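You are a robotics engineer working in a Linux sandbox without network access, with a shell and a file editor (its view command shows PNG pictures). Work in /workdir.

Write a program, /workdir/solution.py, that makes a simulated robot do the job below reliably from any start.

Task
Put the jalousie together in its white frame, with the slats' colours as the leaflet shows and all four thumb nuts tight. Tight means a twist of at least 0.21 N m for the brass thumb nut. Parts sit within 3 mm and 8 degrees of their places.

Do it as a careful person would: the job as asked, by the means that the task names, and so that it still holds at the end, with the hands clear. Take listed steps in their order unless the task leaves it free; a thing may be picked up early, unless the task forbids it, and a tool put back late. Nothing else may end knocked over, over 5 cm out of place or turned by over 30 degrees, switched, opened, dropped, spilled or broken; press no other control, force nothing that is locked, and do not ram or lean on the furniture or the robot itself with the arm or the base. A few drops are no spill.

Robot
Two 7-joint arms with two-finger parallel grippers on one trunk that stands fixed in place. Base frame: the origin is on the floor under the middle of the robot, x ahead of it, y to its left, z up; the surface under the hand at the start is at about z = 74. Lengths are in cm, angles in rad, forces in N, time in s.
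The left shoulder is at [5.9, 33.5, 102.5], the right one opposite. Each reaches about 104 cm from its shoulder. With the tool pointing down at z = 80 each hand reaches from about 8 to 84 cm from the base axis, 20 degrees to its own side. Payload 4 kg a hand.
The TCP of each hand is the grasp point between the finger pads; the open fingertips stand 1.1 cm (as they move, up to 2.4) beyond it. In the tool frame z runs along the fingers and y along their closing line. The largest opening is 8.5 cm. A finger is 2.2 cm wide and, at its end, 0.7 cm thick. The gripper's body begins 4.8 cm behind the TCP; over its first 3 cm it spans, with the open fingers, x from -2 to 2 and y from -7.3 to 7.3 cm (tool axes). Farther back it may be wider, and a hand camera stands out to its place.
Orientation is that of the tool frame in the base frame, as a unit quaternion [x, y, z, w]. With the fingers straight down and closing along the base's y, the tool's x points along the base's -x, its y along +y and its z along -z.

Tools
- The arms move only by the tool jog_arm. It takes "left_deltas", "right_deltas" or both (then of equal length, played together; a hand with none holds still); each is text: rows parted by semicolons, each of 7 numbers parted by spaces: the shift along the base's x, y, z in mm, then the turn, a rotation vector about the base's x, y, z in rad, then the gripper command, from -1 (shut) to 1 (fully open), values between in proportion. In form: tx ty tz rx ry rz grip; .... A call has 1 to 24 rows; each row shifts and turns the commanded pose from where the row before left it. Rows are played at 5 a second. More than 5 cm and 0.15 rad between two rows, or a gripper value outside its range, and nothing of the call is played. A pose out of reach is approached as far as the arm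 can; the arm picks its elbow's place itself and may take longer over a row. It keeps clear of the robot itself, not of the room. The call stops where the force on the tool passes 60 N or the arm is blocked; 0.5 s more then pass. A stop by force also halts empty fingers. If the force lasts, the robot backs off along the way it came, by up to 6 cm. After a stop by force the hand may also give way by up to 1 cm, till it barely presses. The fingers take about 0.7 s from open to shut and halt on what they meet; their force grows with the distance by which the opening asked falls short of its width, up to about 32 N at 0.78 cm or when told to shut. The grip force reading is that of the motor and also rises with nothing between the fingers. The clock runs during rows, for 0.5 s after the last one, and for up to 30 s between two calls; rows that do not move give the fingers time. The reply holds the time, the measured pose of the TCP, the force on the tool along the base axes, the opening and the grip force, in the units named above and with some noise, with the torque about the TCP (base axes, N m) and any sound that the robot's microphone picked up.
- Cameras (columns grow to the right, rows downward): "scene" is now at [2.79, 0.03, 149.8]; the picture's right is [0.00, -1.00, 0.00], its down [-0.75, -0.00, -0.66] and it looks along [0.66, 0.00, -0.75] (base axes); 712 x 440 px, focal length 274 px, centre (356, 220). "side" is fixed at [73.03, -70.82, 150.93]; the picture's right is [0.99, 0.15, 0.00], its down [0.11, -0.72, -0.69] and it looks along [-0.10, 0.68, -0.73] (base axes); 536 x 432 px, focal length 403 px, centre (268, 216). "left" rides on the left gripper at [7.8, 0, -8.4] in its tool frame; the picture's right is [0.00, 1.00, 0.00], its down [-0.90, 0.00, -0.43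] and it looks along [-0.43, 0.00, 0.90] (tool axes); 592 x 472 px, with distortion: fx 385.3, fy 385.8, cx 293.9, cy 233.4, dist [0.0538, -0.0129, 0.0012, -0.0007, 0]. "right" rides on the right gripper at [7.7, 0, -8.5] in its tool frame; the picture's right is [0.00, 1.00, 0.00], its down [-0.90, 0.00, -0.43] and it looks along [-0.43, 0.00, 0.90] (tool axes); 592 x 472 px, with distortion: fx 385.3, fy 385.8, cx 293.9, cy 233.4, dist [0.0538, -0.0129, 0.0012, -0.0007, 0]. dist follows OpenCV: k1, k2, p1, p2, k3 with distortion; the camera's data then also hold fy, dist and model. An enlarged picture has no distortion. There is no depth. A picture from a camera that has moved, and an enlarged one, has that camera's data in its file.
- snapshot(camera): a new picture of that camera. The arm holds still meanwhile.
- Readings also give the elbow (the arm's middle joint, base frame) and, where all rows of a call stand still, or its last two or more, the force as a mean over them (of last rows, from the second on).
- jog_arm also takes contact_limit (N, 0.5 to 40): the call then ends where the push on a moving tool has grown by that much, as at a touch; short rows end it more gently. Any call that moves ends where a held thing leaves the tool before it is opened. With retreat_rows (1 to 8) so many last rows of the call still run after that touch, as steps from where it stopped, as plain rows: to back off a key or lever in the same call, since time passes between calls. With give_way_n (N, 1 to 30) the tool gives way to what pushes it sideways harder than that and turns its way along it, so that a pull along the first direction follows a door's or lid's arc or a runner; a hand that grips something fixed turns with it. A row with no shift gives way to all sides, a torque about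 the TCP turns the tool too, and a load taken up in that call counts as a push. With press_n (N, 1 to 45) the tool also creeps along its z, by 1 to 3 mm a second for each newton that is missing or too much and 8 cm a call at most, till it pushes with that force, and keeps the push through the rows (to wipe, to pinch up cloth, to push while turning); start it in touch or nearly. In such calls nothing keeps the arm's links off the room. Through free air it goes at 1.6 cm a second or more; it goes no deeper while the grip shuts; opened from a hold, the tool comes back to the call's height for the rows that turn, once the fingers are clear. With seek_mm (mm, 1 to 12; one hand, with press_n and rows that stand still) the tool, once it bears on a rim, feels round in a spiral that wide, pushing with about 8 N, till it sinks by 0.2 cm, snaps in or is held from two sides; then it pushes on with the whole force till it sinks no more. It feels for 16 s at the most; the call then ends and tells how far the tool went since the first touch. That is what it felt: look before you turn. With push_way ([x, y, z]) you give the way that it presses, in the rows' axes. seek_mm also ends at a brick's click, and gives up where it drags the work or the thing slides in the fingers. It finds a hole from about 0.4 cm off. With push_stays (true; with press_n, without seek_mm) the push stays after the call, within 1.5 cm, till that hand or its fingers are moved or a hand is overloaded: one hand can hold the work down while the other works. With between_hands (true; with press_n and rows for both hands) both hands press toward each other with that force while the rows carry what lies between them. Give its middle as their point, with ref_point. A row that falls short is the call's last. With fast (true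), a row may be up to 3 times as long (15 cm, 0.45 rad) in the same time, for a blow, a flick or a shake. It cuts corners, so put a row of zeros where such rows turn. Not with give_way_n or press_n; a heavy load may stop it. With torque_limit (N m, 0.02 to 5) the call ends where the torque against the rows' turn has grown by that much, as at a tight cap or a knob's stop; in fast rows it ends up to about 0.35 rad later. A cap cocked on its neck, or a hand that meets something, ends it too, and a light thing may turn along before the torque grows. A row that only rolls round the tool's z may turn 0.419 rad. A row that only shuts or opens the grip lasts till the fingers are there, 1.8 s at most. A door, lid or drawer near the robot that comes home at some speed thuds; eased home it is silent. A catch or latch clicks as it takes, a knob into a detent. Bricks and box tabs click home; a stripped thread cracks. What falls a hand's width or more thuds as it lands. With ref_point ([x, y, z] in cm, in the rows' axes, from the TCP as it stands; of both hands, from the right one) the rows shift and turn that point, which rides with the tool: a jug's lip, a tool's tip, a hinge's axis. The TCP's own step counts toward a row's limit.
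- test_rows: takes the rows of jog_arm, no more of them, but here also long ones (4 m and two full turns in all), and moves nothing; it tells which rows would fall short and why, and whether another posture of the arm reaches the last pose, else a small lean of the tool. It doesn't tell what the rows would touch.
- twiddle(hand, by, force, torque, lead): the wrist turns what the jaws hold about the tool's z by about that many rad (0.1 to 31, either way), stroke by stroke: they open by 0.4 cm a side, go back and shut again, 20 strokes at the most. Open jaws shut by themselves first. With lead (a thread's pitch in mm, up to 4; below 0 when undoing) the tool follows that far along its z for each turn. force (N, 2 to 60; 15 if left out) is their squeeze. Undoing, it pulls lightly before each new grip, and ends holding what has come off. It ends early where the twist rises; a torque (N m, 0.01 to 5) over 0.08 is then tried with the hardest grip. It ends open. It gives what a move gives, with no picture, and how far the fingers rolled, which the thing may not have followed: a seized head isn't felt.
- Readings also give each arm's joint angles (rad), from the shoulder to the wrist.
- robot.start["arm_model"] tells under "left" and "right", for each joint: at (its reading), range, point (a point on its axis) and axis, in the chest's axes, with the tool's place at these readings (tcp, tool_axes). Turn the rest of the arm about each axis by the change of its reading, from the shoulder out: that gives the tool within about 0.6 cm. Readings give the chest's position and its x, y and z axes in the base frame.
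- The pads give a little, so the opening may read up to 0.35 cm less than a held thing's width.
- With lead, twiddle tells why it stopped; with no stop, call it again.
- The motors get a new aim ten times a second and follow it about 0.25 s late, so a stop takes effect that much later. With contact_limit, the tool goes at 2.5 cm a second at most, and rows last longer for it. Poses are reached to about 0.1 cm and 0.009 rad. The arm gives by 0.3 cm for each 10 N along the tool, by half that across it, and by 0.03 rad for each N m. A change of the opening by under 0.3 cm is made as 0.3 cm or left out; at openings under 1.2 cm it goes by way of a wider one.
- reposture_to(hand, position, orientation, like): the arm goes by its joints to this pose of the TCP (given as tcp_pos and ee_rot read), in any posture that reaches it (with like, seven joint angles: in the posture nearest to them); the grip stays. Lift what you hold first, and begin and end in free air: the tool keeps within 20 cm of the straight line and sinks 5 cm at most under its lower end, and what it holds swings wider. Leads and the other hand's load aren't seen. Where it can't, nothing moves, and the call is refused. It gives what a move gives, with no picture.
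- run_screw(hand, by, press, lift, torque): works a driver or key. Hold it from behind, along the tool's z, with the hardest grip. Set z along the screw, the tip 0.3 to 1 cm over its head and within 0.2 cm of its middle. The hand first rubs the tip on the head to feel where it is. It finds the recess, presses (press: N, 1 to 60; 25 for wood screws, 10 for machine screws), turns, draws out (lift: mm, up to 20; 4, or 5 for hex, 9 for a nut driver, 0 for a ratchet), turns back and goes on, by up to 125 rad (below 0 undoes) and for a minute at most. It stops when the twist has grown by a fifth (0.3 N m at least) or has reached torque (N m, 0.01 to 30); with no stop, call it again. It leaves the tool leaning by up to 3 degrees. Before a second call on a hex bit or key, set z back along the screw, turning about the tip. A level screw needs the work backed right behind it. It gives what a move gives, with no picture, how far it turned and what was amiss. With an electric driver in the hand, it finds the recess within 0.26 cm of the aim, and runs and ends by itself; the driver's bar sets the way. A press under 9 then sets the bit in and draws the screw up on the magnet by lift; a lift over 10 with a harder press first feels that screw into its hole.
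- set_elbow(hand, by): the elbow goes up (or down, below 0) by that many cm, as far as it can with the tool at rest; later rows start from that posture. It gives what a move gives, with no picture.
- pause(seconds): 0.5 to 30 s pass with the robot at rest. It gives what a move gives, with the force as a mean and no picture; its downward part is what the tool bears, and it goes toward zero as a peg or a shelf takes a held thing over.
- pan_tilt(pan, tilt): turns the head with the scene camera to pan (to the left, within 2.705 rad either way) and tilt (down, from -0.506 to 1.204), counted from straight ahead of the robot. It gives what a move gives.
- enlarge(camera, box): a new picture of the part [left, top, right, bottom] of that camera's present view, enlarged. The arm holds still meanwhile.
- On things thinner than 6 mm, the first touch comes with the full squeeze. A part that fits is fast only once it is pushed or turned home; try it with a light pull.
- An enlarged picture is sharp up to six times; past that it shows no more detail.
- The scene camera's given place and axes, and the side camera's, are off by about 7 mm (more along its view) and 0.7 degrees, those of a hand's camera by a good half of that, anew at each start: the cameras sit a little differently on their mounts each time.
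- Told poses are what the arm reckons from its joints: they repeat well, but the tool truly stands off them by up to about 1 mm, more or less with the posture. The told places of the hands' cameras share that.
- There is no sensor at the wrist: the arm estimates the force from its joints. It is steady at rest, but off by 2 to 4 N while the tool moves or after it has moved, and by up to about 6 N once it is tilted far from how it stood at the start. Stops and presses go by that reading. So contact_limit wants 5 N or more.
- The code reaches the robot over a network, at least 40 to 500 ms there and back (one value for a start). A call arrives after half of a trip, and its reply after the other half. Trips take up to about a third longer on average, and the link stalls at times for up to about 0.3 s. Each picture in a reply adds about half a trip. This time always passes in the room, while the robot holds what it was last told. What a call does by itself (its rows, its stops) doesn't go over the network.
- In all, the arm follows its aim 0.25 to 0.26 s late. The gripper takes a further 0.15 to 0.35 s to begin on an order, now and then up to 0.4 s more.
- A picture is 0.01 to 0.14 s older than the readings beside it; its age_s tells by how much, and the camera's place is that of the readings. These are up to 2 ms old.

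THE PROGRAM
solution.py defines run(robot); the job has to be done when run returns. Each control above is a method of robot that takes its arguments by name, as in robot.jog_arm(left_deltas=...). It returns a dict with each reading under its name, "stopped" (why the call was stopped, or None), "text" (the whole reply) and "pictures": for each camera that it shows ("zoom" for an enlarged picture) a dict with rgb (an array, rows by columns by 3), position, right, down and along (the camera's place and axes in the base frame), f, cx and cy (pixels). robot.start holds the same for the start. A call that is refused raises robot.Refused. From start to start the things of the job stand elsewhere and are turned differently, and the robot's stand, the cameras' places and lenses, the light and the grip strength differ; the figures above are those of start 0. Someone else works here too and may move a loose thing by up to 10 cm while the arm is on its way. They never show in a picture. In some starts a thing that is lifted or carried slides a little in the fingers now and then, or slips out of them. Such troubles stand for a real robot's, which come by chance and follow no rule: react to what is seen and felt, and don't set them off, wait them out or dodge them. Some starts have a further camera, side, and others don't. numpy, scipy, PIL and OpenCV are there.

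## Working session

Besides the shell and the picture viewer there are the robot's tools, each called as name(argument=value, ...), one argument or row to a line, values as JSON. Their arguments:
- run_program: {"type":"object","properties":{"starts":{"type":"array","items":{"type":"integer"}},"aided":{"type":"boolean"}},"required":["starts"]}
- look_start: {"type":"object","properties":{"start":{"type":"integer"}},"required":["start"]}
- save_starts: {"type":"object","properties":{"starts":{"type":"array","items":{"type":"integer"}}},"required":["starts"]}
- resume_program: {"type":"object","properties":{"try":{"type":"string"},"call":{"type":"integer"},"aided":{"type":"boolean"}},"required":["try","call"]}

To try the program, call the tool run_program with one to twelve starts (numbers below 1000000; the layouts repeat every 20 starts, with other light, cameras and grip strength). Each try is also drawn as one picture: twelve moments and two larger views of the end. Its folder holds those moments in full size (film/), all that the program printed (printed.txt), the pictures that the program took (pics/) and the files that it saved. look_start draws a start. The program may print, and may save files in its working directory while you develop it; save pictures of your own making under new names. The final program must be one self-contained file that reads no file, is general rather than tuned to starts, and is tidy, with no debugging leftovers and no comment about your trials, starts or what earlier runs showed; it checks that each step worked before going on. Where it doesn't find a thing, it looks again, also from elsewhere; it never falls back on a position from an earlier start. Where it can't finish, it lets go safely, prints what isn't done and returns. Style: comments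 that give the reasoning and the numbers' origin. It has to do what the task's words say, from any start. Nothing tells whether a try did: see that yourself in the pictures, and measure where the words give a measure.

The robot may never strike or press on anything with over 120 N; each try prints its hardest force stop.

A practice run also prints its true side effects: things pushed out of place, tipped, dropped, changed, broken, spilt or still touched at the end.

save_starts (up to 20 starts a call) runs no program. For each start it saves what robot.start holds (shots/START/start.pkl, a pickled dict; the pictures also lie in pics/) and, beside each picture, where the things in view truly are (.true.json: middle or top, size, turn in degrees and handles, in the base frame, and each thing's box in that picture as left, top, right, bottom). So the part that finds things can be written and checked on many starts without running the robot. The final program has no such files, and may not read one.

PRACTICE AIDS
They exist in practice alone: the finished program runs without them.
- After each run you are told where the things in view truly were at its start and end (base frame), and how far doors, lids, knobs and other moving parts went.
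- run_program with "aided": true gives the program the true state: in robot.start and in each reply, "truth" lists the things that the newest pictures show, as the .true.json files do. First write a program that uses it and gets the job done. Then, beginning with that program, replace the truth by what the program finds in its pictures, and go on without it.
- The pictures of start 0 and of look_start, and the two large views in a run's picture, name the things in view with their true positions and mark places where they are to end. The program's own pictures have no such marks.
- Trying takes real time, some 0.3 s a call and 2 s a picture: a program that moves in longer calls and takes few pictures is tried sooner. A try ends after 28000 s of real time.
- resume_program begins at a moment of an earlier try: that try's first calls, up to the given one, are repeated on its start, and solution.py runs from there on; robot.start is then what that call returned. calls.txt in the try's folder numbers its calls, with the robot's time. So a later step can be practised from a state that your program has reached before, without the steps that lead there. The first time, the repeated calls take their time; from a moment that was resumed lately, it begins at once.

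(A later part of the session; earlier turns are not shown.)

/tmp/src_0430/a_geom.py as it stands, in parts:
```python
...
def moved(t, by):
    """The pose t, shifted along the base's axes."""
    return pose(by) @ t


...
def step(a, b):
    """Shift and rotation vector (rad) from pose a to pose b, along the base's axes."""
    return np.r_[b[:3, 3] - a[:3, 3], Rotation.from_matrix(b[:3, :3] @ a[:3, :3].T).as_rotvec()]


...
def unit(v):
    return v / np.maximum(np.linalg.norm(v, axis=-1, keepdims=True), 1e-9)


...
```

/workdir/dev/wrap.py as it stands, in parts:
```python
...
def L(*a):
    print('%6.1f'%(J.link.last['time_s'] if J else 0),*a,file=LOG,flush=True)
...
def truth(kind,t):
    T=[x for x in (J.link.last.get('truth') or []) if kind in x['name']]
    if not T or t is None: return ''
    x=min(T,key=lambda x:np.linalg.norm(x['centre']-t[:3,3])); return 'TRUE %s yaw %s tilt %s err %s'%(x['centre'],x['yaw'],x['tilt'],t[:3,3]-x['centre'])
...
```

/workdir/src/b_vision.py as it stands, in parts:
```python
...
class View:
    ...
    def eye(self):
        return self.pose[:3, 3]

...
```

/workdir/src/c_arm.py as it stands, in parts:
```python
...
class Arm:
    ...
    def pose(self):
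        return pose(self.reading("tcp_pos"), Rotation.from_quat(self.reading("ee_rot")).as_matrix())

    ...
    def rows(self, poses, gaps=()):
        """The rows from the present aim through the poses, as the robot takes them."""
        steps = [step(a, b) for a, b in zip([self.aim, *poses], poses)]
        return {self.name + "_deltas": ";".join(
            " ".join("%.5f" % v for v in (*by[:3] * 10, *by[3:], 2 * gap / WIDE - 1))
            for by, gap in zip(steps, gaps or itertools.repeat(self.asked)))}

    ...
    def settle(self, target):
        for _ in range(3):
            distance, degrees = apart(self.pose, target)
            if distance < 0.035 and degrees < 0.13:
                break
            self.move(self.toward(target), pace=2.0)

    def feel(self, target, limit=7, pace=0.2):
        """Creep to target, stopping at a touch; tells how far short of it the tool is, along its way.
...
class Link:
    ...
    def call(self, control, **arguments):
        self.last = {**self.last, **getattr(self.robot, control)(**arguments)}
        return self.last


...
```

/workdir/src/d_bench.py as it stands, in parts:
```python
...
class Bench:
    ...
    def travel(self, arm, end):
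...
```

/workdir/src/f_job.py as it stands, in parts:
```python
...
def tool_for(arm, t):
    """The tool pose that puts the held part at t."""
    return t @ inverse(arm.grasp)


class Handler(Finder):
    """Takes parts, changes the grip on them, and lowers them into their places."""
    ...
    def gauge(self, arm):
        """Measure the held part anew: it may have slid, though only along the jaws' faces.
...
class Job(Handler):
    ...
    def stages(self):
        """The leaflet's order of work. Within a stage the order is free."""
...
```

```bash
cd /workdir; cat src/c_arm.py
```

```text
# ------------------------------------------------------------------------------------- arms

class Trouble(Exception):
    """A step went wrong; a fresh look and another try may mend it."""


class Missing(Trouble):
    """A part wasn't found anywhere on the table."""


DOWN = turn("x", 180)       # the tool pointing down, with its camera on the far side
WIDE = 8.5                  # the largest opening
HOVER = 7.0                 # this far back along the tool, the hand camera has a grip point mid-picture


def attitude(yaw=0, lean=0, roll=0):
    """A tool orientation; lean brings the wrist toward the robot, roll takes it to the right."""
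    return turn("z", yaw) @ turn("x", roll) @ turn("y", -lean) @ DOWN


def back(distance):
    return shift(z=-distance)


def fingertip(gap):
    """How far the tips stand beyond the TCP: 2.4 nearly shut, 1.1 wide open, on the linkage's arc."""
    return 2.38 - 1.28 * (max(gap - 1.5, 0) / 7) ** 2


@functools.lru_cache(None)
def gripper(gap):
    """The hand as boxes in the tool's axes, from its data sheet and from pictures of it."""
    tip, inner = fingertip(gap), gap / 2
    # A finger in steps from its chamfered end: half width, thickness, from and to behind the tip.
    finger = ((0.7, 0.7, 0, 0.4), (1.1, 0.75, 0.4, 2.0), (1.1, 1.4, 2.0, 3.8),
              (1.4, 2.4, 3.8, 4.6), (1.9, 3.4, 4.6, 6.0))
    prisms = [box((-half, half), (s * inner, s * (inner + thick)), (tip - start, tip - end))
              for half, thick, start, end in finger for s in SIGNS]
    knuckle = max(6.4, inner + 3.1)
    prisms += [box((-2, 2), (-max(5, inner + 3.1), max(5, inner + 3.1)), (tip - 6, tip - 7.2)),
               box((-2, 2), (-knuckle, knuckle), (tip - 7.2, -7.8)),
               box((-4, 4), (-6.4, 6.4), (-7.8, -10)), box((-4.6, 4.6), (-4.6, 4.6), (-10, -20)),
               box((5.8, 9.8), (-2, 2), (-6.4, -11.5)),         # the camera
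               box((-6.2, -3), (-1.7, 1.7), (-7.3, -11.5)),     # the block opposite
               box((4, 8), (-4.6, 4.6), (-14, -19))]            # the wrist's white housing
    return Shape(prisms, gap=1.0, drawn=False)


def between(a, b, shares):
    """Tool poses from a to b. Tilt and yaw blend apart, so the wrist never goes the long way round."""
    ends = []
    for t in (a, b):
        tilt = unit(np.cross(-UP, t[:3, 2])) * np.radians(angle(-UP, t[:3, 2]))
        ahead = Rotation.from_rotvec(-tilt).apply(t[:3, 0])
        ends.append(np.r_[t[:3, 3], tilt, np.arctan2(ahead[1], ahead[0])])
    blend = ends[0] + np.asarray(shares)[:, None] * (ends[1] - ends[0])
    return twist(blend[:, :6]) @ twist(blend[:, 6:] * (0, 0, 0, 0, 0, 1)) @ DOWN


def trace(corners, pace):
    """One pose for each row of a way through the corners. A still row at each keeps it from being cut."""
    poses = []
    for a, b in zip(corners, corners[1:]):
        rough = between(a, b, np.linspace(0, 1, 5))
        swept = sum(apart(*pair)[1] for pair in zip(rough, rough[1:]))
        count = int(np.ceil(max(apart(a, b)[0] / pace, swept / min(7.5, 4 * pace))))    # a row may turn 8.6 deg
        if apart(a, b)[0] + swept > 1e-3:
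            poses += [*between(a, b, np.arange(1, count + 1) / count), b]
    return poses or [corners[-1]]


class Arm:
    """One arm: its reach, its commanded pose (aim), and the part it holds (at grasp, from the tool)."""

    HOME = [0, 0.5, 0, 1.8, 0, 0.8, 0]      # joint angles with the elbow up and the wrist untwisted

    def __init__(self, link, name):
        self.link, self.name, self.side = link, name, 1 if name == "left" else -1
        model = link.robot.start["arm_model"][name]
        joints = np.array(model["point"] + [model["tcp"]]) + link.robot.start["chest position"]
        self.shoulder = joints[1]
        self.upper, self.fore, self.hand = np.linalg.norm(np.diff(joints[[1, 3, 5, 7]], axis=0), axis=1)
        self.home = pose((32, 58 * self.side, 100)) @ DOWN      # beside the work, out of the head's sight
        self.camera = inverse(self.pose) @ View(link.robot.start["pictures"][name]).told
        self.aim, self.asked = self.pose, WIDE
        self.held = self.grasp = self.width = None

    def reading(self, what):
        return np.array(self.link.last[self.name + "_" + what])

    @property
    def pose(self):
        return pose(self.reading("tcp_pos"), Rotation.from_quat(self.reading("ee_rot")).as_matrix())

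    @property
    def gap(self):
        return float(self.reading("finger_gap"))

    def solids(self):
        return gripper(round(self.gap, 1)).placed(self.pose)

    def strain(self, poses):
        """How awkward tool poses are with the elbow up: 0 at ease, 4 at a joint's limit, inf beyond reach."""
        way = poses[..., :3, 2]
        to = poses[..., :3, 3] - self.hand * way - self.shoulder
        reach = np.linalg.norm(to, axis=-1, keepdims=True)
        hinge = unit(np.cross((0, 0.15 * self.side, 1), to))
        along = np.clip((self.upper ** 2 - self.fore ** 2 + reach ** 2) / (2 * reach), -self.upper, self.upper)
        forearm = to - along * unit(to) - np.sqrt(self.upper ** 2 - along ** 2) * np.cross(unit(to), hinge)
        wrist = np.cross(forearm, way)
        bend, swing, roll = (np.degrees(np.arccos(np.clip((unit(a) * unit(b)).sum(-1), -1, 1))) for a, b in (
            (forearm, way), (hinge, wrist), (wrist, -poses[..., :3, 1])))
        reach, full = reach[..., 0], self.upper + self.fore
        # Each term is 1 where its joint is as near its end, or the wrist as near straight, as works well.
        terms = ((reach - full + 9) / 7.5, (36 - reach) / 10, (35 - bend) / 22, (bend - 85) / 25,
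                 (swing - 30) / 90, (roll - 30) / 120, (way[..., 2] + 0.7) / 0.35)
        return np.where(reach < full - 0.9, 4 * sum(np.maximum(term, 0) ** 2 for term in terms), np.inf)

    def raised(self, t, level):
        """The pose t at no less than this height; a stretched arm has to draw in as it rises."""
        t = moved(t, max(0, level - t[2, 3]) * UP)
        inward = unit((self.shoulder - t[:3, 3]) * (1, 1, 0))
        ways = np.array([moved(t, distance * inward) for distance in np.arange(0, 6, 0.5)])
        return ways[np.isfinite(self.strain(ways)).argmax()]

    def rows(self, poses, gaps=()):
        """The rows from the present aim through the poses, as the robot takes them."""
        steps = [step(a, b) for a, b in zip([self.aim, *poses], poses)]
        return {self.name + "_deltas": ";".join(
            " ".join("%.5f" % v for v in (*by[:3] * 10, *by[3:], 2 * gap / WIDE - 1))
            for by, gap in zip(steps, gaps or itertools.repeat(self.asked)))}

    def play(self, poses, gaps=(), give=0.45, **options):
        """Go through the poses, one to a row; tells whether the last was reached without a stop.

        gaps: the jaws' opening in each row; give: how far a load may keep the tool from its aim.
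        """
        for first in range(0, len(poses), 24):
            batch, openings = poses[first:first + 24], gaps[first:first + 24]
            reply = self.link.call("jog_arm", **self.rows(batch, openings), **options)
            self.asked = openings[-1] if openings else self.asked
            # A row out of reach isn't reported as a stop, but like one it resets the commanded pose.
            distance, degrees = apart(self.pose, batch[-1])
            arrived = not reply["stopped"] and distance < give and degrees < 6 * give
            self.aim = batch[-1] if arrived else self.pose
            if self.held and self.gap < 0.4 * self.width:
                part = self.let_go()
                part.lose()
                raise Trouble("a %s slipped out of the %s hand" % (part.kind.name, self.name))
            if not arrived:
                return False
        return True

    def move(self, *corners, pace=4.0):
        if not self.play(trace([self.aim, *corners], pace)):
            raise Trouble("the %s arm stopped short (%s)" % (self.name, self.link.last["stopped"]))

    def toward(self, target):
        """The aim that brings the measured pose to target: the joints stick by up to a millimetre."""
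        return stepped(self.aim, step(self.pose, target))

    def settle(self, target):
        for _ in range(3):
            distance, degrees = apart(self.pose, target)
            if distance < 0.035 and degrees < 0.13:
                break
            self.move(self.toward(target), pace=2.0)

    def feel(self, target, limit=7, pace=0.2):
        """Creep to target, stopping at a touch; tells how far short of it the tool is, along its way.

        The force reading wanders by 4 N, hence the limit. At 1 cm/s a stop comes 2.5 mm late: 8 N more.
        """
        way = unit(target[:3, 3] - self.pose[:3, 3])
        self.play(trace([self.aim, self.toward(target)], pace), contact_limit=limit)
        return way @ (target[:3, 3] - self.pose[:3, 3])

    def jaws(self, gap):
        self.play([self.aim], [gap], give=1.0)

    def let_go(self):
        """Book the held part as lying where the hand has it."""
        part, self.held = self.held, None
        part.pose = self.pose @ self.grasp
        return part

    def can_follow(self, poses):
        """The robot's own verdict on a way: it knows the present posture and the other arm."""
        some = [poses[i] for i in sorted(set(np.linspace(0, len(poses) - 1, 24).round().astype(int)))]
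        return self.name + " hand would fall short" not in self.link.robot.test_rows(**self.rows(some))

    def swing_to(self, target):
        """Go by the joints, which also untwists the arm. For free air only."""
        try:
            self.link.call("reposture_to", hand=self.name, position=target[:3, 3].tolist(), like=self.HOME,
                           orientation=Rotation.from_matrix(target[:3, :3]).as_quat().tolist())
        except self.link.robot.Refused as why:
            raise Trouble("the %s arm has no way to its pose (%s)" % (self.name, why))
        self.aim = target if apart(self.pose, target)[0] < 0.45 else self.pose


class Link:
    """The robot and its latest readings."""

    def __init__(self, robot):
        self.robot, self.last = robot, robot.start

    def call(self, control, **arguments):
        self.last = {**self.last, **getattr(self.robot, control)(**arguments)}
        return self.last


# ------------------------------------------------------------------------------------ parts

# tool: the tool's pose in the part's axes; width: what the jaws then span; opening: to get round it;
# scrape: how much farther the tool goes to take it, so that the tips brush what it lies on.
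Grip = namedtuple("Grip", "tool width opening cost scrape", defaults=[0, 0])
# flips: turns that leave it looking the same; turns: orientations to search from, a reach apart at
# its ends; viewing: camera distance that shows it whole; least: cm2 of its colour worth a look.
Kind = namedtuple("Kind", "name shape flips turns reach viewing least")


def bar_grip(top, sink, lean, along, width):
    """The tool over a bar's top face, with the fingertips' lowest corner sink below that face."""
    slant = np.radians(abs(lean))
    past = (sink - 0.7 * np.sin(slant)) / np.cos(slant)
    return shift(along, 0, top) @ attitude(lean=lean) @ back(fingertip(width) - past)


def turns(yaws, pitches, rolls):
    return np.array([turn("z", a) @ turn("y", b) @ turn("x", c) for a in yaws for b in pitches for c in rolls])


BAR_FLIPS = np.array([np.eye(4)] + [turn(axis, 180) for axis in "xyz"])
SLAT = Kind("slat", SLAT_SHAPE, BAR_FLIPS,
            turns(range(0, 180, 10), (0, 12, -12, 25, -25), range(0, 180, 30)), 1.0, 25, 3.0)
BATTEN = Kind("batten", BATTEN_SHAPE, BAR_FLIPS,
              turns(range(0, 180, 6), (0, 6, -6, 13, -13), range(0, 180, 45)), 1.0, 32, 15.0)
NUT = Kind("nut", NUT_SHAPE, turns(range(0, 360, 60), [0], [0]),
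           np.array([t @ turn("z", spin) for spin in (0, 20, 40) for t in [np.eye(4), DOWN, *(
               turn("z", a) @ turn("y", b) for b in range(22, 160, 22) for a in range(0, 360, 24))]]), 0.5, 19, 1.0)

# A slat is held by its top 1.3 cm: then it is 1.5 cm into its slot before the fingers near the frame.
# An opening of 1.8 leaves 6 mm to the slat and 8 mm to its neighbours in the rack.
SLOT_GRIPS = [Grip(bar_grip(2, 1.3, lean, 0, 0.6), 0.6, 1.8, abs(lean - 15) / 20) for lean in (15, 25, 5, 35)]
FACE_GRIPS = [Grip(bar_grip(2, sink, lean, along, 0.6), 0.6, 1.8,
                   abs(lean - 15) / 20 + abs(along) / 2 + 3 * (1.3 - sink))
              for lean in (15, 0, 30, -15, 45, -30) for along in (0, 2, -2, 4, -4) for sink in (1.3, 0.8)]
# A slat that lies flat can only be taken by its edges. Tips that are 2 mm off the table ride over it.
EDGE_GRIPS = [Grip(turn("x", 90) @ bar_grip(0.3, sink, lean, along, 4.0), 4.0, opening,
                   abs(lean - 10) / 20 + abs(along) / 4 + 3 * (0.9 - sink) + (5.0 - opening), max(0, 0.63 - sink))
              for lean in (0, 15, -15, 30) for along in (-2.5, 2.5, -4.5, 4.5, 0, -6, 6)
              for sink in (0.9, 0.48) for opening in (5.0, 4.5)]
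BATTEN_GRIPS = [Grip(bar_grip(0.5, sink, lean, along, 2.8), 2.8, 4.0,
                     abs(lean - 20) / 30 + abs(along) / 3 + 2 * (1.2 - sink))
                for lean in (20, 10, 30, 0, 40, -15) for along in (0, -3, 3) for sink in (1.2, 0.8)]
# One that has fallen into the gap between frame and tray has nothing but its ends in the open.
END_GRIPS = [Grip(bar_grip(0.5, sink, lean, along, 2.8), 2.8, 4.0,
                  3 + abs(along) / 2 + abs(lean) / 30 + 4 * (0.8 - sink))
             for lean in (0, 20) for along in (0, -7, 7, -11, 11, -12, 12, -13, 13) for sink in (0.8, 0.5)]
SIDE_GRIPS = [Grip(turn("x", 90) @ bar_grip(1.4, 1.3, lean, along, 1.0), 1.0, 2.2, 2 + abs(along) / 2)
              for lean in (0, 15, 30) for along in (0, -4, 4, -12.5, 12.5)]


def nut_grip(lean, past, spin=0):
    """The tips end past cm beyond the hexagon's middle: at 0.75 they clear the batten by 2.5 mm.

    The jaws close farthest, to 2.52, and hold steadiest where they meet two of its corners.
    """
    width = 2.9 * np.cos(np.radians(30 - abs(spin)))
    return Grip(turn("z", 30 + spin) @ shift(z=0.35) @ attitude(lean=lean) @ back(fingertip(width) - past),
                width, width + 1.2, abs(lean) / 60 + abs(spin) / 30 + 3 * (0.75 - past))


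WRENCH_GRIPS = [nut_grip(lean, past) for lean in (0, 10, 20, 30, 40, 45) for past in (0.75, 0.5)]
ANY_NUT_GRIPS = [nut_grip(lean, past, spin) for lean in range(-165, 181, 15) for past in (0.75, 0.4, 0.05, -0.2)
                 for spin in (0, 15, -15, 30)]
ALL_GRIPS = {"slat": FACE_GRIPS + EDGE_GRIPS, "batten": BATTEN_GRIPS + END_GRIPS + SIDE_GRIPS, "nut": ANY_NUT_GRIPS}

# Tilts at which a part may be let go on the table, the best first. A batten on its narrow side tips over
# from 20 degrees on. A nut rights itself from up to 38 degrees; one that is upside down is too far round
# for a single grip, and first goes on its side. A nut is tilted about the line that its jaws close along.
SLAT_RESTS = [np.eye(4)]
BATTEN_RESTS = turns([0], [0], (0, 45, -45))
NUT_RESTS, NUT_SIDE_RESTS = ([turn("y", tilt) @ turn("z", spin) for tilt in tilts for spin in (-30, -60)]
                             for tilts in ((0, 18, -18), (90, 105)))


class Part:
    """A loose part. pose is None while it isn't found; sure once a hand camera has measured it."""

    def __init__(self, kind, colour):
        self.kind, self.colour = kind, colour
        self.pose = self.last_place = None
        self.sure = self.fitted = False
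        self.blocked = 0        # how often in a row it couldn't be taken

    def lose(self):
        if self.pose is not None:
            self.last_place = self.pose[:3, 3]
        self.pose, self.sure = None, False

    def nearest_flip(self, t, like):
        """The pose t, relabelled by the part's symmetry to be nearest to like."""
        return min(t @ self.kind.flips, key=lambda flipped: apart(flipped, like)[1])
```

```bash
cd /workdir; grep -l seek runs/*/calls.txt runs/*/log.txt 2>/dev/null | head; grep -rn seek dev/*.py src/*.py | head; cat dev/wrap.py | head -150; head -c 600 runs/032_start319/calls.txt
```

```text
# ======================================================================== dev wrapper
import pickle, time, sys, traceback, os, warnings
warnings.filterwarnings('ignore',message='Gimbal')
np.set_printoptions(precision=2, suppress=True, linewidth=200)
LOG=open('log.txt','w'); J=None; NPIC=[0]; FITS=[]; NCALL=[0]
def L(*a):
    print('%6.1f'%(J.link.last['time_s'] if J else 0),*a,file=LOG,flush=True)
def sh(t): return 'None' if t is None else '%s%s'%(t[:3,3].round(2),Rotation.from_matrix(t[:3,:3]).as_euler('xyz',degrees=True).round(1))
def truth(kind,t):
    T=[x for x in (J.link.last.get('truth') or []) if kind in x['name']]
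    if not T or t is None: return ''
    x=min(T,key=lambda x:np.linalg.norm(x['centre']-t[:3,3])); return 'TRUE %s yaw %s tilt %s err %s'%(x['centre'],x['yaw'],x['tilt'],t[:3,3]-x['centre'])
def after(cls,name,fn):
    old=getattr(cls,name)
    def new(self,*a,**k):
        t0=time.process_time(); r=old(self,*a,**k); fn(self,r,time.process_time()-t0,*a,**k); return r
    setattr(cls,name,new)
def _call(s,r,dt,control,**k):
    NCALL[0]+=1
    if control in('snapshot','enlarge'): NPIC[0]+=1
    if r.get('stopped'): L('  STOP',r['stopped'][:110])
    extra=[l for l in r['text'].split('\n') if any(w in l.lower() for w in('sound','heard','microph','thud','crack','click'))]
    if extra: L('  SOUND',extra)
after(Link,'call',_call)
after(View,'__init__',lambda s,r,dt,*a,**k:setattr(s,'n',NPIC[0]))
LASTQ=[None]
def _q(s,r,dt,t):
    LASTQ[0]=(len(FITS),[v.n for v in s.views],np.round(r,2).tolist())
    FITS.append(dict(views=[(v.n,v.pose.copy()) for v in s.views],shape=[k for k in('FRAME','SLAT_SHAPE','BATTEN_SHAPE','NUT_SHAPE') if globals()[k] is s.shape][0],t=t,q=r))
after(Fit,'quality',_q)
after(Finder,'detect',lambda s,r,dt,part,*a,**k:L('  detect',part.kind.name,sh(r),LASTQ[0],'%.1fs'%dt,truth(part.kind.name,r)))
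after(Finder,'frame_in',lambda s,r,dt,*a:L('  frame_in',sh(r),LASTQ[0]))
after(Finder,'register',lambda s,r,dt,v,*a:L('  register',step(s.frame,FITS[-1]['t'])*[1,1,1,57.3,57.3,57.3],LASTQ[0]))
after(Finder,'calibrate',lambda s,r,dt:L('CAL',sh(s.frame),{k:sh(m) for k,m in s.mounts.items()},truth('frame',s.frame)))
after(Finder,'read_leaflet',lambda s,r,dt:L('LEAFLET',r))
after(Finder,'blobs',lambda s,r,dt,v,p:L('  blobs',p.kind.name,v.n,[np.median(b,axis=0).round(0).tolist() for b in r[:8]]))
def _plan(s,r,dt,part,start,*a,**k):
    if start is not part.pose and dt<0.5: return
    L('  plan',part.kind.name,start[:3,3].round(1),'%.1fs'%dt,r and '%s cost %.1f w %.1f grip %s skew %.0f goal %s'%(r.arm.name,r.cost,r.grip.width,sh(r.grip.tool@DOWN),apart(r.skew,np.eye(4))[1],sh(r.goal.poses[0])))
after(Bench,'plan',_plan)
def _feel(s,r,dt,t,**k): L('  feel',s.name,'short %.2f'%r,'err',step(t,s.pose)*[1,1,1,57.3,57.3,57.3],'F',s.reading('ft_force'),'q',s.reading('joint angles').round(1),truth(s.held.kind.name,s.pose@s.grasp) if s.held else '')
after(Arm,'feel',_feel)
after(Arm,'can_follow',lambda s,r,dt,p:r or L('  CANNOT FOLLOW',s.name,sh(s.aim),sh(p[-1]),s.reading('joint angles')))
after(Arm,'swing_to',lambda s,r,dt,t:np.allclose(t,s.home) or L('  SWING',s.name,sh(t),s.reading('joint angles')))
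after(Handler,'close_on',lambda s,r,dt,arm,part,plan:L('  held',arm.name,'gap',arm.gap,arm.reading('gripper_force'),truth(part.kind.name,arm.pose@arm.grasp)))
after(Handler,'push_home',lambda s,r,dt,*a:L('  pushed home, felt %.2f'%r))
after(Handler,'check_seat',lambda s,r,dt,*a:L('  seat off %.2f'%r))
_g=Handler.gauge
def gauge(s,arm):
    b=arm.pose@arm.grasp; r=_g(s,arm); a=arm.pose@arm.grasp; L('  gauge',step(b,a)*[1,1,1,57.3,57.3,57.3],LASTQ[0],truth(arm.held.kind.name,a)); return r
Handler.gauge=gauge
_pl=Arm.play
DROP=None; RNG=np.random.default_rng(0); DROPS=[0]
def play(s,poses,gaps=(),**k):
    fr=sys._getframe(1)
    if DROP and s.held and fr.f_code.co_name=='move' and fr.f_back.f_code.co_name=='travel' and DROPS[0]>0 and RNG.random()<DROP:
        DROPS[0]-=1; n=int(RNG.integers(0,max(1,min(EARLY,len(poses)-2)))); poses=(list(poses)+[poses[-1]]*4)[:n+4]
        L('  INJECT',s.held.kind.name,s.name,'row',n,sh(poses[min(n+1,len(poses)-1)]@s.grasp))
        return _pl(s,poses+[poses[-1]]*2,[0]*n+[s.width+0.5]*5+[0],**k)
    if fr.f_code.co_name=='screw' and len(poses)==1: L('  creep',step(poses[0],s.pose)*[1,1,1,57.3,57.3,57.3])
    r=_pl(s,poses,gaps,**k)
    if fr.f_code.co_name=='wind':
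        if s.gap>2.57 or s.asked==0 or not r or np.abs(s.reading('ft_force')).max()>9: L('  stroke',len(poses),r,'T',s.reading('torque'),'F',s.reading('ft_force'),'gap',s.gap,s.reading('gripper_force'),truth('nut',s.pose)[:46])
    elif len(poses)==3 and all(p is poses[0] for p in poses): L('  still T',s.reading('torque'),'F',s.reading('ft_force'),'gap',s.gap)
    if not r and 'contact_limit' not in k: L('  NOT ARRIVED',s.name,sh(s.pose),sh(poses[-1]),s.reading('joint angles'),repr(s.link.last['text'][:300]))
    return r
Arm.play=play
after(Finder,'follow_frame',lambda s,r,dt:L('  frame',sh(s.frame),LASTQ[0]))
def dump(name):
    st={k:v for k,v in J.__dict__.items() if k not in('link','left','right','arms')}
    arms=[{k:v for k,v in a.__dict__.items() if k!='link'} for a in J.arms]
    def enc(o):
        if isinstance(o,Part): return dict(o.__dict__,kind=o.kind.name,_t='Part')
        if isinstance(o,Solid): return dict(o.__dict__,_t='Solid')
        if isinstance(o,View): return dict(o.__dict__,cache={},blind=[],image=o.image.astype(np.uint8),_t='View')
        if isinstance(o,list): return [enc(x) for x in o]
        if isinstance(o,dict): return {k:enc(v) for k,v in o.items()}
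        return o
    pickle.dump(enc(dict(st=st,arms=arms,call=NCALL[0],last={k:v for k,v in J.link.last.items() if k not in('pictures','arm_model')})),open(name+'.pkl','wb'))
def restore(robot,path):
    def dec(o):
        if isinstance(o,list): return [dec(x) for x in o]
        if isinstance(o,dict) and '_t' in o:
            x=object.__new__(globals()[o.pop('_t')]); x.__dict__.update(o)
            if isinstance(x,Part): x.kind={'slat':SLAT,'batten':BATTEN,'nut':NUT}[x.kind]
            if isinstance(x,View): x.image=x.image.astype(np.float32)
            return x
        if isinstance(o,dict): return {k:dec(v) for k,v in o.items()}
        return o
    d=dec(pickle.load(open(path,'rb'))); j=object.__new__(Job); j.__dict__.update(d['st']); j.link=Link(robot); j.link.last={**d['last'],**robot.start}
    j.arms=[]
    for a in d['arms']: x=object.__new__(Arm); x.__dict__.update(a); x.link=j.link; j.arms.append(x)
    j.left,j.right=j.arms; NCALL[0]=d['call']; return j
def run(robot):
    global J
    J=restore(robot,RESUME) if RESUME else Job(robot)
    global RNG; RNG=np.random.default_rng(int(abs(robot.start['left_tcp_pos'][0])*1000)+SEED)
    steps=sum(J.stages(),[]); todo=list(range(FIRST,len(steps))) if ONLY is None else ONLY; ok=True
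    try:
        if HOOK: HOOK(J,steps)
        for i in todo:
            name,action=steps[i]; dump('s%02d'%i); L('STEP',i,name,'call',NCALL[0]); DROPS[0]=NDROP*int(i>=DROPFROM)
            if i in PLACES: place_drop(i,*PLACES[i])
            def act():
                try: action()
                except Trouble as e: L('TROUBLE',e); raise
            if not J.attempt(name,act): ok=False; print('FAILED',name)
        dump('end'); L('END call',NCALL[0]); J.attempt('away',J.stand_down)
    except Exception: L(traceback.format_exc()); print(traceback.format_exc().strip().split("\n")[-1][:200]); ok=False
    pickle.dump(FITS,open('fits.pkl','wb')); print('done' if ok else 'NOT DONE','t',J.link.last['time_s'],'pics',NPIC[0])
EARLY=99; NDROP=1; DROPFROM=0; SEED=0; RESUME=None; FIRST=0; ONLY=None; HOOK=None
def once(s,n,a):
    a(); return True
after(Finder,'best_of',lambda s,r,dt,part,*a,**k:L('  best_of',part.kind.name,sh(r),LASTQ[0],'%.1fs'%dt,truth(part.kind.name,r)))
after(Handler,'fingertips_at',lambda s,r,dt,part,points,ways:L('  fingertip',r and (r[0].name,sh(r[1])),ways[-1]))
PLACES={}
def place_drop(i,x,y,roll,yaw):
    try:
        if i<=8: part=J.next_part([s for s in J.slats if s.colour==J.colours[i-1]],J.frame[:3,3]); grips=FACE_GRIPS
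        elif i<=10: J.spot_nuts(); part=J.next_part(J.battens,J.frame[:3,3]); grips=BATTEN_GRIPS
        else: J.spot_nuts(); part=J.next_part([n for n in J.nuts if n.pose is not None],J.frame[:3,3]); grips=WRENCH_GRIPS
        t=J.frame@shift(x+RNG.normal()*.4,y+RNG.normal()*.3,-3)@turn('z',yaw+RNG.normal()*3)@turn('x',roll)
        while J.room(apply(t,part.kind.shape.skin),J.solids(part))<1.0 or J.room(apply(t@grips[0].tool,gripper(3).skin),J.solids(part))<1.0: t=moved(t,.3*UP)
        plan=J.fetch(part,[Goal(0,[t]),Goal(0,[t@turn('z',180)])],grips,J.arms); arm=plan.arm
        J.travel(arm,tool_for(arm,plan.goal.poses[0])); arm.let_go(); L('  INJECT placed',sh(inverse(J.frame)@part.pose)); arm.jaws(arm.width+1); part.lose(); arm.move(arm.aim@back(4))
    except Trouble as e: L('  placing failed',e)
    J.stand_down(); J.map_table()
1 3.6 s jog_arm
2 10.9 s reposture_to
3 14.7 s jog_arm
4 22.0 s reposture_to
5 23.2 s pan_tilt
6 24.2 s pause
7 24.3 s snapshot
8 25.5 s enlarge
9 26.4 s test_rows
10 29.6 s jog_arm
11 29.7 s snapshot
12 30.6 s test_rows
13 31.9 s jog_arm
14 32.0 s snapshot
15 33.1 s test_rows
16 35.2 s jog_arm
17 35.3 s snapshot
18 36.2 s test_rows
19 38.8 s jog_arm
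20 38.9 s snapshot
21 39.7 s test_rows
22 43.3 s jog_arm
23 43.4 s snapshot
24 44.2 s test_rows
25 47.5 s jog_arm
26 48.9 s reposture_to
27 49.0 s test_rows
28 52.8 s jog_arm
29 52.8 s snapshot
30 53.5 s test_rows
31 54.9 s jog_arm
32 54.9 s snaps
```

```bash
cd /workdir; grep -H "doesn't go in" runs/*/printed.txt | cut -c1-150; for r in runs/*/log.txt; do n=$(grep -c "STEP 1[1-4]" $r); if [ $n -gt 0 ]; then echo -n "$r: "; awk '/STEP/{if(s)printf "%d ", c; s=($3>=11); c=0} /gauge/{c++} END{if(s)printf "%d", c; print ""}' $r; fi; done
```

```text
runs/013_start1/printed.txt:slat 4: the slat doesn't go in
runs/013_start1/printed.txt:slat 4: the slat doesn't go in
runs/013_start1/printed.txt:slat 4: the slat doesn't go in
runs/013_start1/printed.txt:slat 4: the slat doesn't go in
runs/013_start1/printed.txt:slat 4: the slat doesn't go in
runs/031_start319/printed.txt:the far right nut: the nut doesn't go in
runs/014_start19/log.txt: 1
runs/015_start1/log.txt: 1
runs/016_start0/log.txt: 1 1 1 1
runs/016_start10/log.txt: 1 1 1 1
runs/016_start12/log.txt: 1 3 1 0
runs/016_start14/log.txt: 1 1 1 1
runs/016_start19/log.txt: 1 1 0 0
runs/016_start6/log.txt: 1 1 1 1
runs/017_start20/log.txt: 1 1 1 1
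runs/017_start32/log.txt: 1 3 1 3
runs/017_start39/log.txt: 2 1 1 2
runs/024_start40/log.txt: 1 1 1 1
runs/024_start45/log.txt: 2 1 1 1
runs/024_start52/log.txt: 1 1 1 1
runs/024_start59/log.txt: 1 1 1 1
runs/032_start319/log.txt: 4 2
```

```bash
cd /workdir; cat build.sh; cat > /tmp/hook_seek.py <<'EOF'
RESUME='/tmp/r319.pkl'; ONLY=[12,13]
def lower_in(self, arm, start, stages, offsets):
    def tool(t, offset=(0, 0)):
        return drift @ tool_for(arm, moved(t, self.frame[:3, :2] @ offset))
    drift, goal = np.eye(4), stages[-1][0]
    out = unit(start[:3, 3] - goal[:3, 3])
    self.travel(arm, tool(moved(start, 1.3 * out)))
    offs=[(0.15,0.1),(-0.35,0.1),(0,-0.25),(0.1,0.3),(-0.3,-0.2),(0,0)]
    for k,offset in enumerate(offs):
        drift = self.gauge(arm)
        arm.settle(tool(start, offset))
        short=arm.feel(tool(goal, offset))
        if short>0.38:
            p0=arm.pose
            r=self.link.call('jog_arm',**arm.rows([arm.aim]*2),press_n=5,seek_mm=5,push_way=[0,0,-1])
            arm.aim=arm.pose
            L('  SEEK',offset,step(p0,arm.pose)*[1,1,1,57.3,57.3,57.3],truth('nut',arm.pose@arm.grasp),repr(r['text'][:330]))
        if k==len(offs)-1:
            arm.feel(pose((*arm.pose[:2,3],tool(goal)[2,3]),tool(goal)[:3,:3])); return
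        arm.feel(moved(arm.pose,1.5*out), limit=15, pace=0.5)
Handler.lower_in=lower_in
EOF
./build.sh "$(cat /tmp/hook_seek.py)"
```

```text
#!/bin/bash
# usage: build.sh            -> plain program ; build.sh 'python lines' -> with the dev wrapper
cd /workdir; cat src/[a-f]_*.py > solution.py
if [ $# -gt 0 ]; then cat dev/wrap.py >> solution.py; echo "$1" >> solution.py; fi
python3 -c "import ast;ast.parse(open('/workdir/solution.py').read())" && wc -l solution.py
2131 solution.py
```

resume_program(
  try="031_start319",
  call=556,
  aided=true,
)

```text
start 319: the program ran to its end; ended at 1649 s after 305 calls; force stops 0; side effects: none; picture: runs/033_start319/film.png
truly, at the start (base frame, cm): jalousie slat middle [55.5, 32.6, 76.8], turned -90.0 degrees; jalousie slat middle [55.5, 21.8, 76.8], turned -90.0 degrees; jalousie slat middle [55.5, 29.9, 76.8], turned -90.0 degrees; jalousie slat middle [55.5, 19.1, 76.8], turned -90.0 degrees; jalousie slat middle [55.5, 27.2, 76.8], turned -90.0 degrees; jalousie slat middle [55.5, 16.4, 76.8], turned -90.0 degrees; jalousie slat middle [55.5, 24.5, 76.8], turned -90.0 degrees; jalousie slat middle [55.5, 13.7, 76.8], turned -90.0 degrees; cover batten middle [52.2, -27.0, 76.3], turned 0.0 degrees; cover batten middle [52.2, -32.8, 76.3], turned 0.0 degrees; brass thumb nut middle [41.4, -13.3, 74.9], turned 68.0 degrees; brass thumb nut middle [38.0, -40.1, 74.9], turned -175.0 degrees; brass thumb nut middle [47.9, -42.8, 75.7], turned 135.0 degrees; brass thumb nut middle [55.8, -37.6, 75.7], turned -37.0 degrees; jalousie leaflet middle [76.9, 15.7, 87.3], turned -90.0 degrees; jalousie frame middle [54.0, -5.5, 77.3], turned -90.0 degrees
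truly, at the end (base frame, cm): jalousie slat middle [54.0, 3.8, 76.3], turned 90.0 degrees; jalousie slat middle [54.0, 1.1, 76.3], turned -90.0 degrees; jalousie slat middle [54.0, -1.6, 76.3], turned 90.0 degrees; jalousie slat middle [53.9, -4.3, 76.3], turned -90.0 degrees; jalousie slat middle [54.0, -7.0, 76.3], turned 90.0 degrees; jalousie slat middle [54.0, -9.7, 76.3], turned -90.0 degrees; jalousie slat middle [54.0, -12.4, 76.3], turned -90.0 degrees; jalousie slat middle [53.9, -15.1, 76.3], turned -90.0 degrees; cover batten middle [61.4, -5.6, 78.8], turned 90.0 degrees; cover batten middle [46.7, -5.7, 78.8], turned 90.0 degrees; brass thumb nut middle [61.4, 6.8, 80.2], turned 91.0 degrees; brass thumb nut middle [38.0, -40.1, 74.9], turned -175.0 degrees; brass thumb nut middle [46.6, 6.8, 80.2], turned -162.0 degrees; brass thumb nut middle [61.4, -18.0, 80.2], turned 31.0 degrees; trigger stick middle [43.0, -67.3, 80.7], turned -90.0 degrees; lever rest middle [43.0, -62.2, 78.3], turned -90.0 degrees
done t 1649.2 pics 26
```

```bash
cd /workdir; grep -E "SEEK|gauge|feel|TROUBLE|STEP" runs/033_start319/log.txt | sed 's/ q \[[^]]*\]//; s/err \[[^]]*\] F/F/; s/  */ /g' | cut -c1-480; cat /tmp/dry1.txt /tmp/dry2.txt; ps aux | grep dry.py | head -3
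```

```text
 918.4 STEP 12 the far right nut call 556
 948.9 feel left short -0.00 F [-1.6 -0.1 0.9] 
 951.9 feel left short -0.06 F [-0.8 -0.5 0.4] TRUE [47.1, -37.1, 77.4] yaw -30.0 tilt 0 err [-0.03 0.03 0.04]
 955.5 gauge [ 0.06 0.05 -0.01 -0.04 0.1 -0.08] (11, [6], [0.98, 0.97]) TRUE [61.5, -18.0, 83.4] yaw 60.0 tilt 0 err [-0.11 0.02 -0.08]
 961.9 feel left short 0.66 F [-1.5 -1.7 0.7] TRUE [61.6, -17.9, 81.5] yaw 60.0 tilt 1 err [-0.11 -0.07 -0.04]
 965.8 SEEK (0.15, 0.1) [-0.29 0.05 -0.57 0.44 0.22 0.12] TRUE [61.3, -17.9, 80.9] yaw 60.0 tilt 0 err [-0.11 -0. -0.01] 'time_s: 965.8\nleft_tcp_pos: [60.24, -17.96, 82.9]\nleft_ee_rot: [0.965, -0.001, 0.261, -0.001]\nleft_ft_force: [-0.9, -1.3, 1.1]\nleft_mean force: [-2.39, -0.99, 3.44]\nleft_torque: [0.3, -0.11, 0.24]\nleft_finger_gap: 2.52\nleft_gripper_force: 30.9\nleft_joint angles: [1.052, 1.038, 0.319, 1.031, 0.201, 0.778, -1.049]\nleft_elbow: [24.'
 967.4 feel left short -0.03 F [-2.1 0.4 -0.4] TRUE [61.3, -17.9, 82.5] yaw 60.0 tilt 0 err [-0.07 -0.06 -0.08]
 967.4 gauge [ 0.08 0.02 -0.01 0.75 -8.12 0.21] (13, [7], [0.94, 0.94]) TRUE [61.3, -17.9, 82.5] yaw 60.0 tilt 0 err [ 0.01 -0.04 -0.09]
 974.1 feel left short 0.73 F [-0.2 0.6 1. ] TRUE [61.1, -18.0, 81.6] yaw 60.0 tilt 8 err [-0.05 0.02 -0.08]
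 978.5 SEEK (-0.35, 0.1) [ 0.27 0.09 -0.59 -0.23 -0.58 -0.04] TRUE [61.4, -17.9, 81.0] yaw 60.0 tilt 7 err [-0.06 0.01 -0.06] 'time_s: 978.5\nleft_tcp_pos: [60.57, -17.93, 83.07]\nleft_ee_rot: [0.98, 0.0, 0.2, 0.009]\nleft_ft_force: [1.4, -0.5, 0.7]\nleft_mean force: [-0.15, 0.31, 4.02]\nleft_torque: [0.28, 0.04, 0.14]\nleft_finger_gap: 2.52\nleft_gripper_force: 31.0\nleft_joint angles: [0.951, 1.059, 0.22, 0.899, 0.126, 0.92, -0.93]\nleft_elbow: [27.8, 3.39, 12'
 980.1 feel left short -0.05 F [ 0.3 -0.4 0.2] TRUE [61.4, -17.9, 82.5] yaw 60.0 tilt 7 err [-0.03 -0.01 -0.01]
 980.1 gauge [-0.09 -0.04 0.02 -0.66 7.95 -0.26] (15, [8], [0.98, 0.94]) TRUE [61.4, -17.9, 82.5] yaw 60.0 tilt 7 err [-0.12 -0.05 0.01]
 986.6 feel left short 0.67 F [-2.5 -1.8 1. ] TRUE [61.4, -18.2, 81.5] yaw 60.0 tilt 0 err [-0.1 -0.04 -0.04]
 993.5 SEEK (0, -0.25) [-0.04 0.4 -0.57 0. 0. 0. ] TRUE [61.4, -17.8, 80.9] yaw 60.0 tilt 0 err [-0.14 -0.04 -0.01] 'time_s: 993.5\nleft_tcp_pos: [60.33, -17.87, 82.9]\nleft_ee_rot: [0.966, -0.001, 0.259, 0.002]\nleft_ft_force: [-0.7, -1.0, 2.3]\nleft_mean force: [-1.44, -1.03, 4.02]\nleft_torque: [0.17, -0.31, 0.16]\nleft_finger_gap: 2.52\nleft_gripper_force: 31.0\nleft_joint angles: [1.047, 1.037, 0.316, 1.031, 0.197, 0.775, -1.044]\nleft_elbow: [24.'
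 995.1 feel left short 0.00 F [-1.9 0.4 -0.3] TRUE [61.4, -17.9, 82.4] yaw 60.0 tilt 0 err [-0.1 0.01 -0.01]
 995.1 gauge [ 0.01 -0.02 -0. -0.39 -0.18 -0.01] (17, [9], [0.94, 0.97]) TRUE [61.4, -17.9, 82.4] yaw 60.0 tilt 0 err [-0.09 -0. -0.01]
1001.7 feel left short 0.66 F [-0.5 -0.6 2.6] TRUE [61.5, -17.6, 81.5] yaw 60.0 tilt 0 err [-0.09 -0.08 -0.05]
1007.6 SEEK (0.1, 0.3) [-0.24 -0.22 -0.55 -0.33 -0.47 -0.09] TRUE [61.3, -17.8, 80.9] yaw 60.0 tilt 0 err [-0.11 -0.11 0.01] 'time_s: 1007.6\nleft_tcp_pos: [60.24, -17.94, 82.92]\nleft_ee_rot: [0.965, 0.002, 0.261, -0.001]\nleft_ft_force: [0.1, -1.5, 1.5]\nleft_mean force: [-1.28, -0.4, 3.78]\nleft_torque: [0.28, -0.11, 0.21]\nleft_finger_gap: 2.52\nleft_gripper_force: 30.5\nleft_joint angles: [1.056, 1.04, 0.325, 1.025, 0.197, 0.785, -1.054]\nleft_elbow: [24.4'
1009.2 feel left short 0.02 F [-1.4 -0.1 -1.1] TRUE [61.3, -17.8, 82.4] yaw 60.0 tilt 0 err [-0.13 -0.05 -0.01]
1009.2 gauge [-0.07 0.02 0.01 0.34 4.14 -0.07] (19, [10], [0.87, 0.94]) TRUE [61.3, -17.8, 82.4] yaw 60.0 tilt 0 err [-0.2 -0.04 -0.01]
1015.4 feel left short 0.68 F [-0.1 1.4 2. ] TRUE [61.1, -18.2, 81.5] yaw 60.0 tilt 4 err [-0.18 0.01 -0.03]
1023.2 SEEK (-0.3, -0.2) [ 0.21 0.36 -0.57 0.06 0.11 -0.58] TRUE [61.3, -17.8, 80.9] yaw 59.0 tilt 0 err [-0.17 -0.04 -0.01] 'time_s: 1023.2\nleft_tcp_pos: [60.13, -17.86, 82.84]\nleft_ee_rot: [0.957, -0.007, 0.29, 0.002]\nleft_ft_force: [-0.4, -1.1, 2.2]\nleft_mean force: [-1.27, -0.13, 5.0]\nleft_torque: [0.21, 0.14, 0.11]\nleft_finger_gap: 2.52\nleft_gripper_force: 30.9\nleft_joint angles: [1.105, 1.03, 0.375, 1.107, 0.236, 0.691, -1.105]\nleft_elbow: [22.8,'
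1024.8 feel left short -0.04 F [-2.3 0.2 -1.8] TRUE [61.3, -17.8, 82.5] yaw 59.0 tilt 0 err [-0.16 -0.01 -0.07]
1024.8 gauge [ 0.04 0.01 -0. 0.82 0.2 0.08] (21, [11], [0.8, 0.97]) TRUE [61.3, -17.8, 82.5] yaw 59.0 tilt 0 err [-0.12 0.01 -0.07]
1031.2 feel left short 0.67 F [-1.9 -0.2 0.1] TRUE [61.4, -18.0, 81.5] yaw 60.0 tilt 1 err [-0.1 0.03 -0.03]
1035.6 SEEK (0, 0) [-0.08 0.12 -0.58 0.29 0.47 -0.15] TRUE [61.4, -17.8, 80.9] yaw 60.0 tilt 0 err [-0.19 -0.05 -0.02] 'time_s: 1035.6\nleft_tcp_pos: [60.16, -17.88, 82.82]\nleft_ee_rot: [0.956, 0.002, 0.293, 0.005]\nleft_ft_force: [-1.2, -1.4, 1.9]\nleft_mean force: [-2.13, -0.33, 3.9]\nleft_torque: [0.06, -0.08, 0.14]\nleft_finger_gap: 2.52\nleft_gripper_force: 30.6\nleft_joint angles: [1.114, 1.03, 0.387, 1.114, 0.232, 0.681, -1.126]\nleft_elbow: [22.5'
1036.6 feel left short 0.09 F [-1.3 -0.4 3.6] TRUE [61.4, -17.8, 80.9] yaw 60.0 tilt 0 err [-0.19 -0.05 -0.02]
1333.1 STEP 13 the near left nut call 712
1355.7 feel right short -0.07 F [0.4 1.5 0.5] 
1358.2 feel right short -0.05 F [ 0.3 2.7 -2. ] TRUE [48.0, -42.9, 77.0] yaw 135.0 tilt 1 err [-0.1 -0.02 0.05]
1365.2 gauge [-0.17 0.04 -0.06 -0.03 -0.58 -0.12] (34, [19], [0.96, 1.0]) TRUE [46.3, 7.0, 83.2] yaw -136.0 tilt 1 err [-0.11 0. -0.03]
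1371.5 feel right short 0.75 F [ 0.9 -1.1 0. ] TRUE [46.8, 7.1, 81.5] yaw -136.0 tilt 0 err [-0.12 -0.08 0.01]
1377.0 SEEK (0.15, 0.1) [-0.29 -0.16 -0.58 0. 0. 0. ] TRUE [46.5, 6.9, 80.9] yaw -136.0 tilt 0 err [-0.11 -0.04 0.03] 'time_s: 1377.0\nleft_tcp_pos: [32.0, 58.03, 99.98]\nleft_ee_rot: [1.0, -0.001, 0.0, 0.0]\nleft_ft_force: [-0.9, 1.3, -1.0]\nleft_mean force: [-0.92, 1.33, -1.09]\nleft_torque: [-0.12, -0.22, 0.0]\nleft_finger_gap: 3.67\nleft_gripper_force: 0.0\nleft_joint angles: [-0.738, 0.176, 0.038, 1.819, -0.009, 1.145, 0.782]\nleft_elbow: [11.11, 38'
1378.4 feel right short -0.01 F [ 1.5 1.2 -2.1] TRUE [46.6, 6.9, 82.4] yaw -136.0 tilt 0 err [-0.15 -0.01 0.04]
1378.4 gauge [ 0. 0.01 -0.01 0.38 0.16 -0.09] (36, [20], [0.95, 1.0]) TRUE [46.6, 6.9, 82.4] yaw -136.0 tilt 0 err [-0.15 0. 0.03]
1384.1 feel right short 0.69 F [1.1 0.3 2.1] TRUE [46.2, 7.0, 81.5] yaw -135.0 tilt 0 err [-0.09 -0.01 -0.01]
1389.2 SEEK (-0.35, 0.1) [ 0.27 -0.17 -0.56 0.09 -0.07 -0. ] TRUE [46.5, 6.8, 80.9] yaw -135.0 tilt 0 err [-0.12 0.02 0.03] 'time_s: 1389.2\nleft_tcp_pos: [32.0, 58.03, 99.98]\nleft_ee_rot: [1.0, -0.001, 0.0, 0.0]\nleft_ft_force: [-1.0, 0.2, -0.4]\nleft_mean force: [-0.81, 0.47, -1.04]\nleft_torque: [0.05, -0.23, -0.01]\nleft_finger_gap: 3.67\nleft_gripper_force: 0.0\nleft_joint angles: [-0.738, 0.176, 0.038, 1.819, -0.009, 1.145, 0.782]\nleft_elbow: [11.11, 3'
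1390.5 feel right short -0.03 F [ 0.6 0. -2. ] TRUE [46.5, 6.9, 82.5] yaw -135.0 tilt 0 err [-0.12 -0.03 -0.04]
1390.5 gauge [ 0.03 0.02 -0.01 -0.24 0.02 0.04] (38, [21], [0.95, 1.0]) TRUE [46.5, 6.9, 82.5] yaw -135.0 tilt 0 err [-0.09 -0.01 -0.05]
1396.6 feel right short 0.65 F [2.2 0.7 0.3] TRUE [46.5, 6.5, 81.5] yaw -135.0 tilt 0 err [-0.07 0.03 -0.06]
1400.5 SEEK (0, -0.25) [ 0.04 0.25 -0.52 -0.2 0.3 0. ] TRUE [46.5, 6.8, 80.9] yaw -135.0 tilt 0 err [-0.05 -0.03 0.02] 'time_s: 1400.5\nleft_tcp_pos: [32.0, 58.03, 99.99]\nleft_ee_rot: [1.0, -0.001, 0.0, 0.0]\nleft_ft_force: [0.7, -0.8, -0.8]\nleft_mean force: [0.66, -0.83, -0.9]\nleft_torque: [0.2, 0.01, -0.02]\nleft_finger_gap: 3.67\nleft_gripper_force: 0.0\nleft_joint angles: [-0.738, 0.176, 0.038, 1.819, -0.009, 1.145, 0.782]\nleft_elbow: [11.11, 38.4'
1401.9 feel right short 0.01 F [ 1.3 1.8 -1.1] TRUE [46.6, 6.8, 82.4] yaw -135.0 tilt 0 err [-0.15 -0.05 0.01]
1401.9 gauge [-0.01 -0.02 0.01 0.22 -0.35 -0.11] (40, [22], [0.95, 1.0]) TRUE [46.6, 6.8, 82.5] yaw -135.0 tilt 0 err [-0.15 -0.06 -0.08]
1407.8 feel right short 0.72 F [0.3 0.7 1.5] TRUE [46.6, 7.1, 81.5] yaw -134.0 tilt 0 err [-0.13 0.01 -0.01]
1413.0 SEEK (0.1, 0.3) [-0.06 -0.35 -0.55 -0.07 -0.09 -0.41] TRUE [46.5, 6.8, 80.9] yaw -135.0 tilt 0 err [-0.09 -0.04 0.04] 'time_s: 1413.0\nleft_tcp_pos: [32.0, 58.03, 99.98]\nleft_ee_rot: [1.0, -0.001, 0.0, 0.0]\nleft_ft_force: [0.7, -1.1, -1.4]\nleft_mean force: [0.77, -1.31, -1.14]\nleft_torque: [0.25, 0.0, -0.02]\nleft_finger_gap: 3.67\nleft_gripper_force: 0.1\nleft_joint angles: [-0.737, 0.176, 0.038, 1.819, -0.009, 1.145, 0.782]\nleft_elbow: [11.11, 38.'
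1414.4 feel right short -0.03 F [ 0.9 0.6 -1. ] TRUE [46.5, 6.8, 82.5] yaw -135.0 tilt 0 err [-0.11 -0.03 -0.03]
1414.4 gauge [-0.02 0.02 -0.02 -0.02 0.05 0.05] (42, [23], [0.95, 1.0]) TRUE [46.5, 6.8, 82.5] yaw -135.0 tilt 0 err [-0.13 -0.01 -0.05]
1419.9 feel right short 0.67 F [0.8 1.8 1.9] TRUE [46.2, 6.7, 81.5] yaw -135.0 tilt 0 err [-0.06 -0.06 -0.04]
1424.6 SEEK (-0.3, -0.2) [ 0.27 0.15 -0.56 0.16 0.02 -0. ] TRUE [46.5, 6.8, 80.9] yaw -135.0 tilt 0 err [-0.1 -0. 0. ] 'time_s: 1424.6\nleft_tcp_pos: [32.0, 58.03, 99.98]\nleft_ee_rot: [1.0, -0.001, 0.0, 0.0]\nleft_ft_force: [1.1, -1.2, -1.2]\nleft_mean force: [0.98, -1.29, -1.1]\nleft_torque: [0.27, 0.07, -0.04]\nleft_finger_gap: 3.67\nleft_gripper_force: 0.1\nleft_joint angles: [-0.737, 0.176, 0.038, 1.819, -0.009, 1.145, 0.782]\nleft_elbow: [11.11, 38.'
1426.0 feel right short 0.00 F [ 2.3 1.2 -2.9] TRUE [46.5, 6.8, 82.5] yaw -135.0 tilt 0 err [-0.15 -0.04 -0.1 ]
1426.0 gauge [-0. -0.02 0.01 -0.08 0.07 -0.03] (44, [24], [0.93, 1.0]) TRUE [46.5, 6.8, 82.5] yaw -135.0 tilt 0 err [-0.15 -0.07 -0.08]
1432.3 feel right short 0.13 F [1.5 2.3 3.5] TRUE [46.6, 6.8, 80.9] yaw -135.0 tilt 0 err [-0.14 -0.03 0.02]
1433.2 feel right short 0.13 F [1.2 1.7 5.3] TRUE [46.6, 6.8, 80.9] yaw -135.0 tilt 0 err [-0.14 -0.03 0.02]
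(14, 0, 1) [('slat 4', None, ['beyond reach in lift', 'swing from lower_in'])] [] 23s
agent     9645  0.0  0.0   4320  2640 ?        S    07:05   0:00 grep dry.py
```

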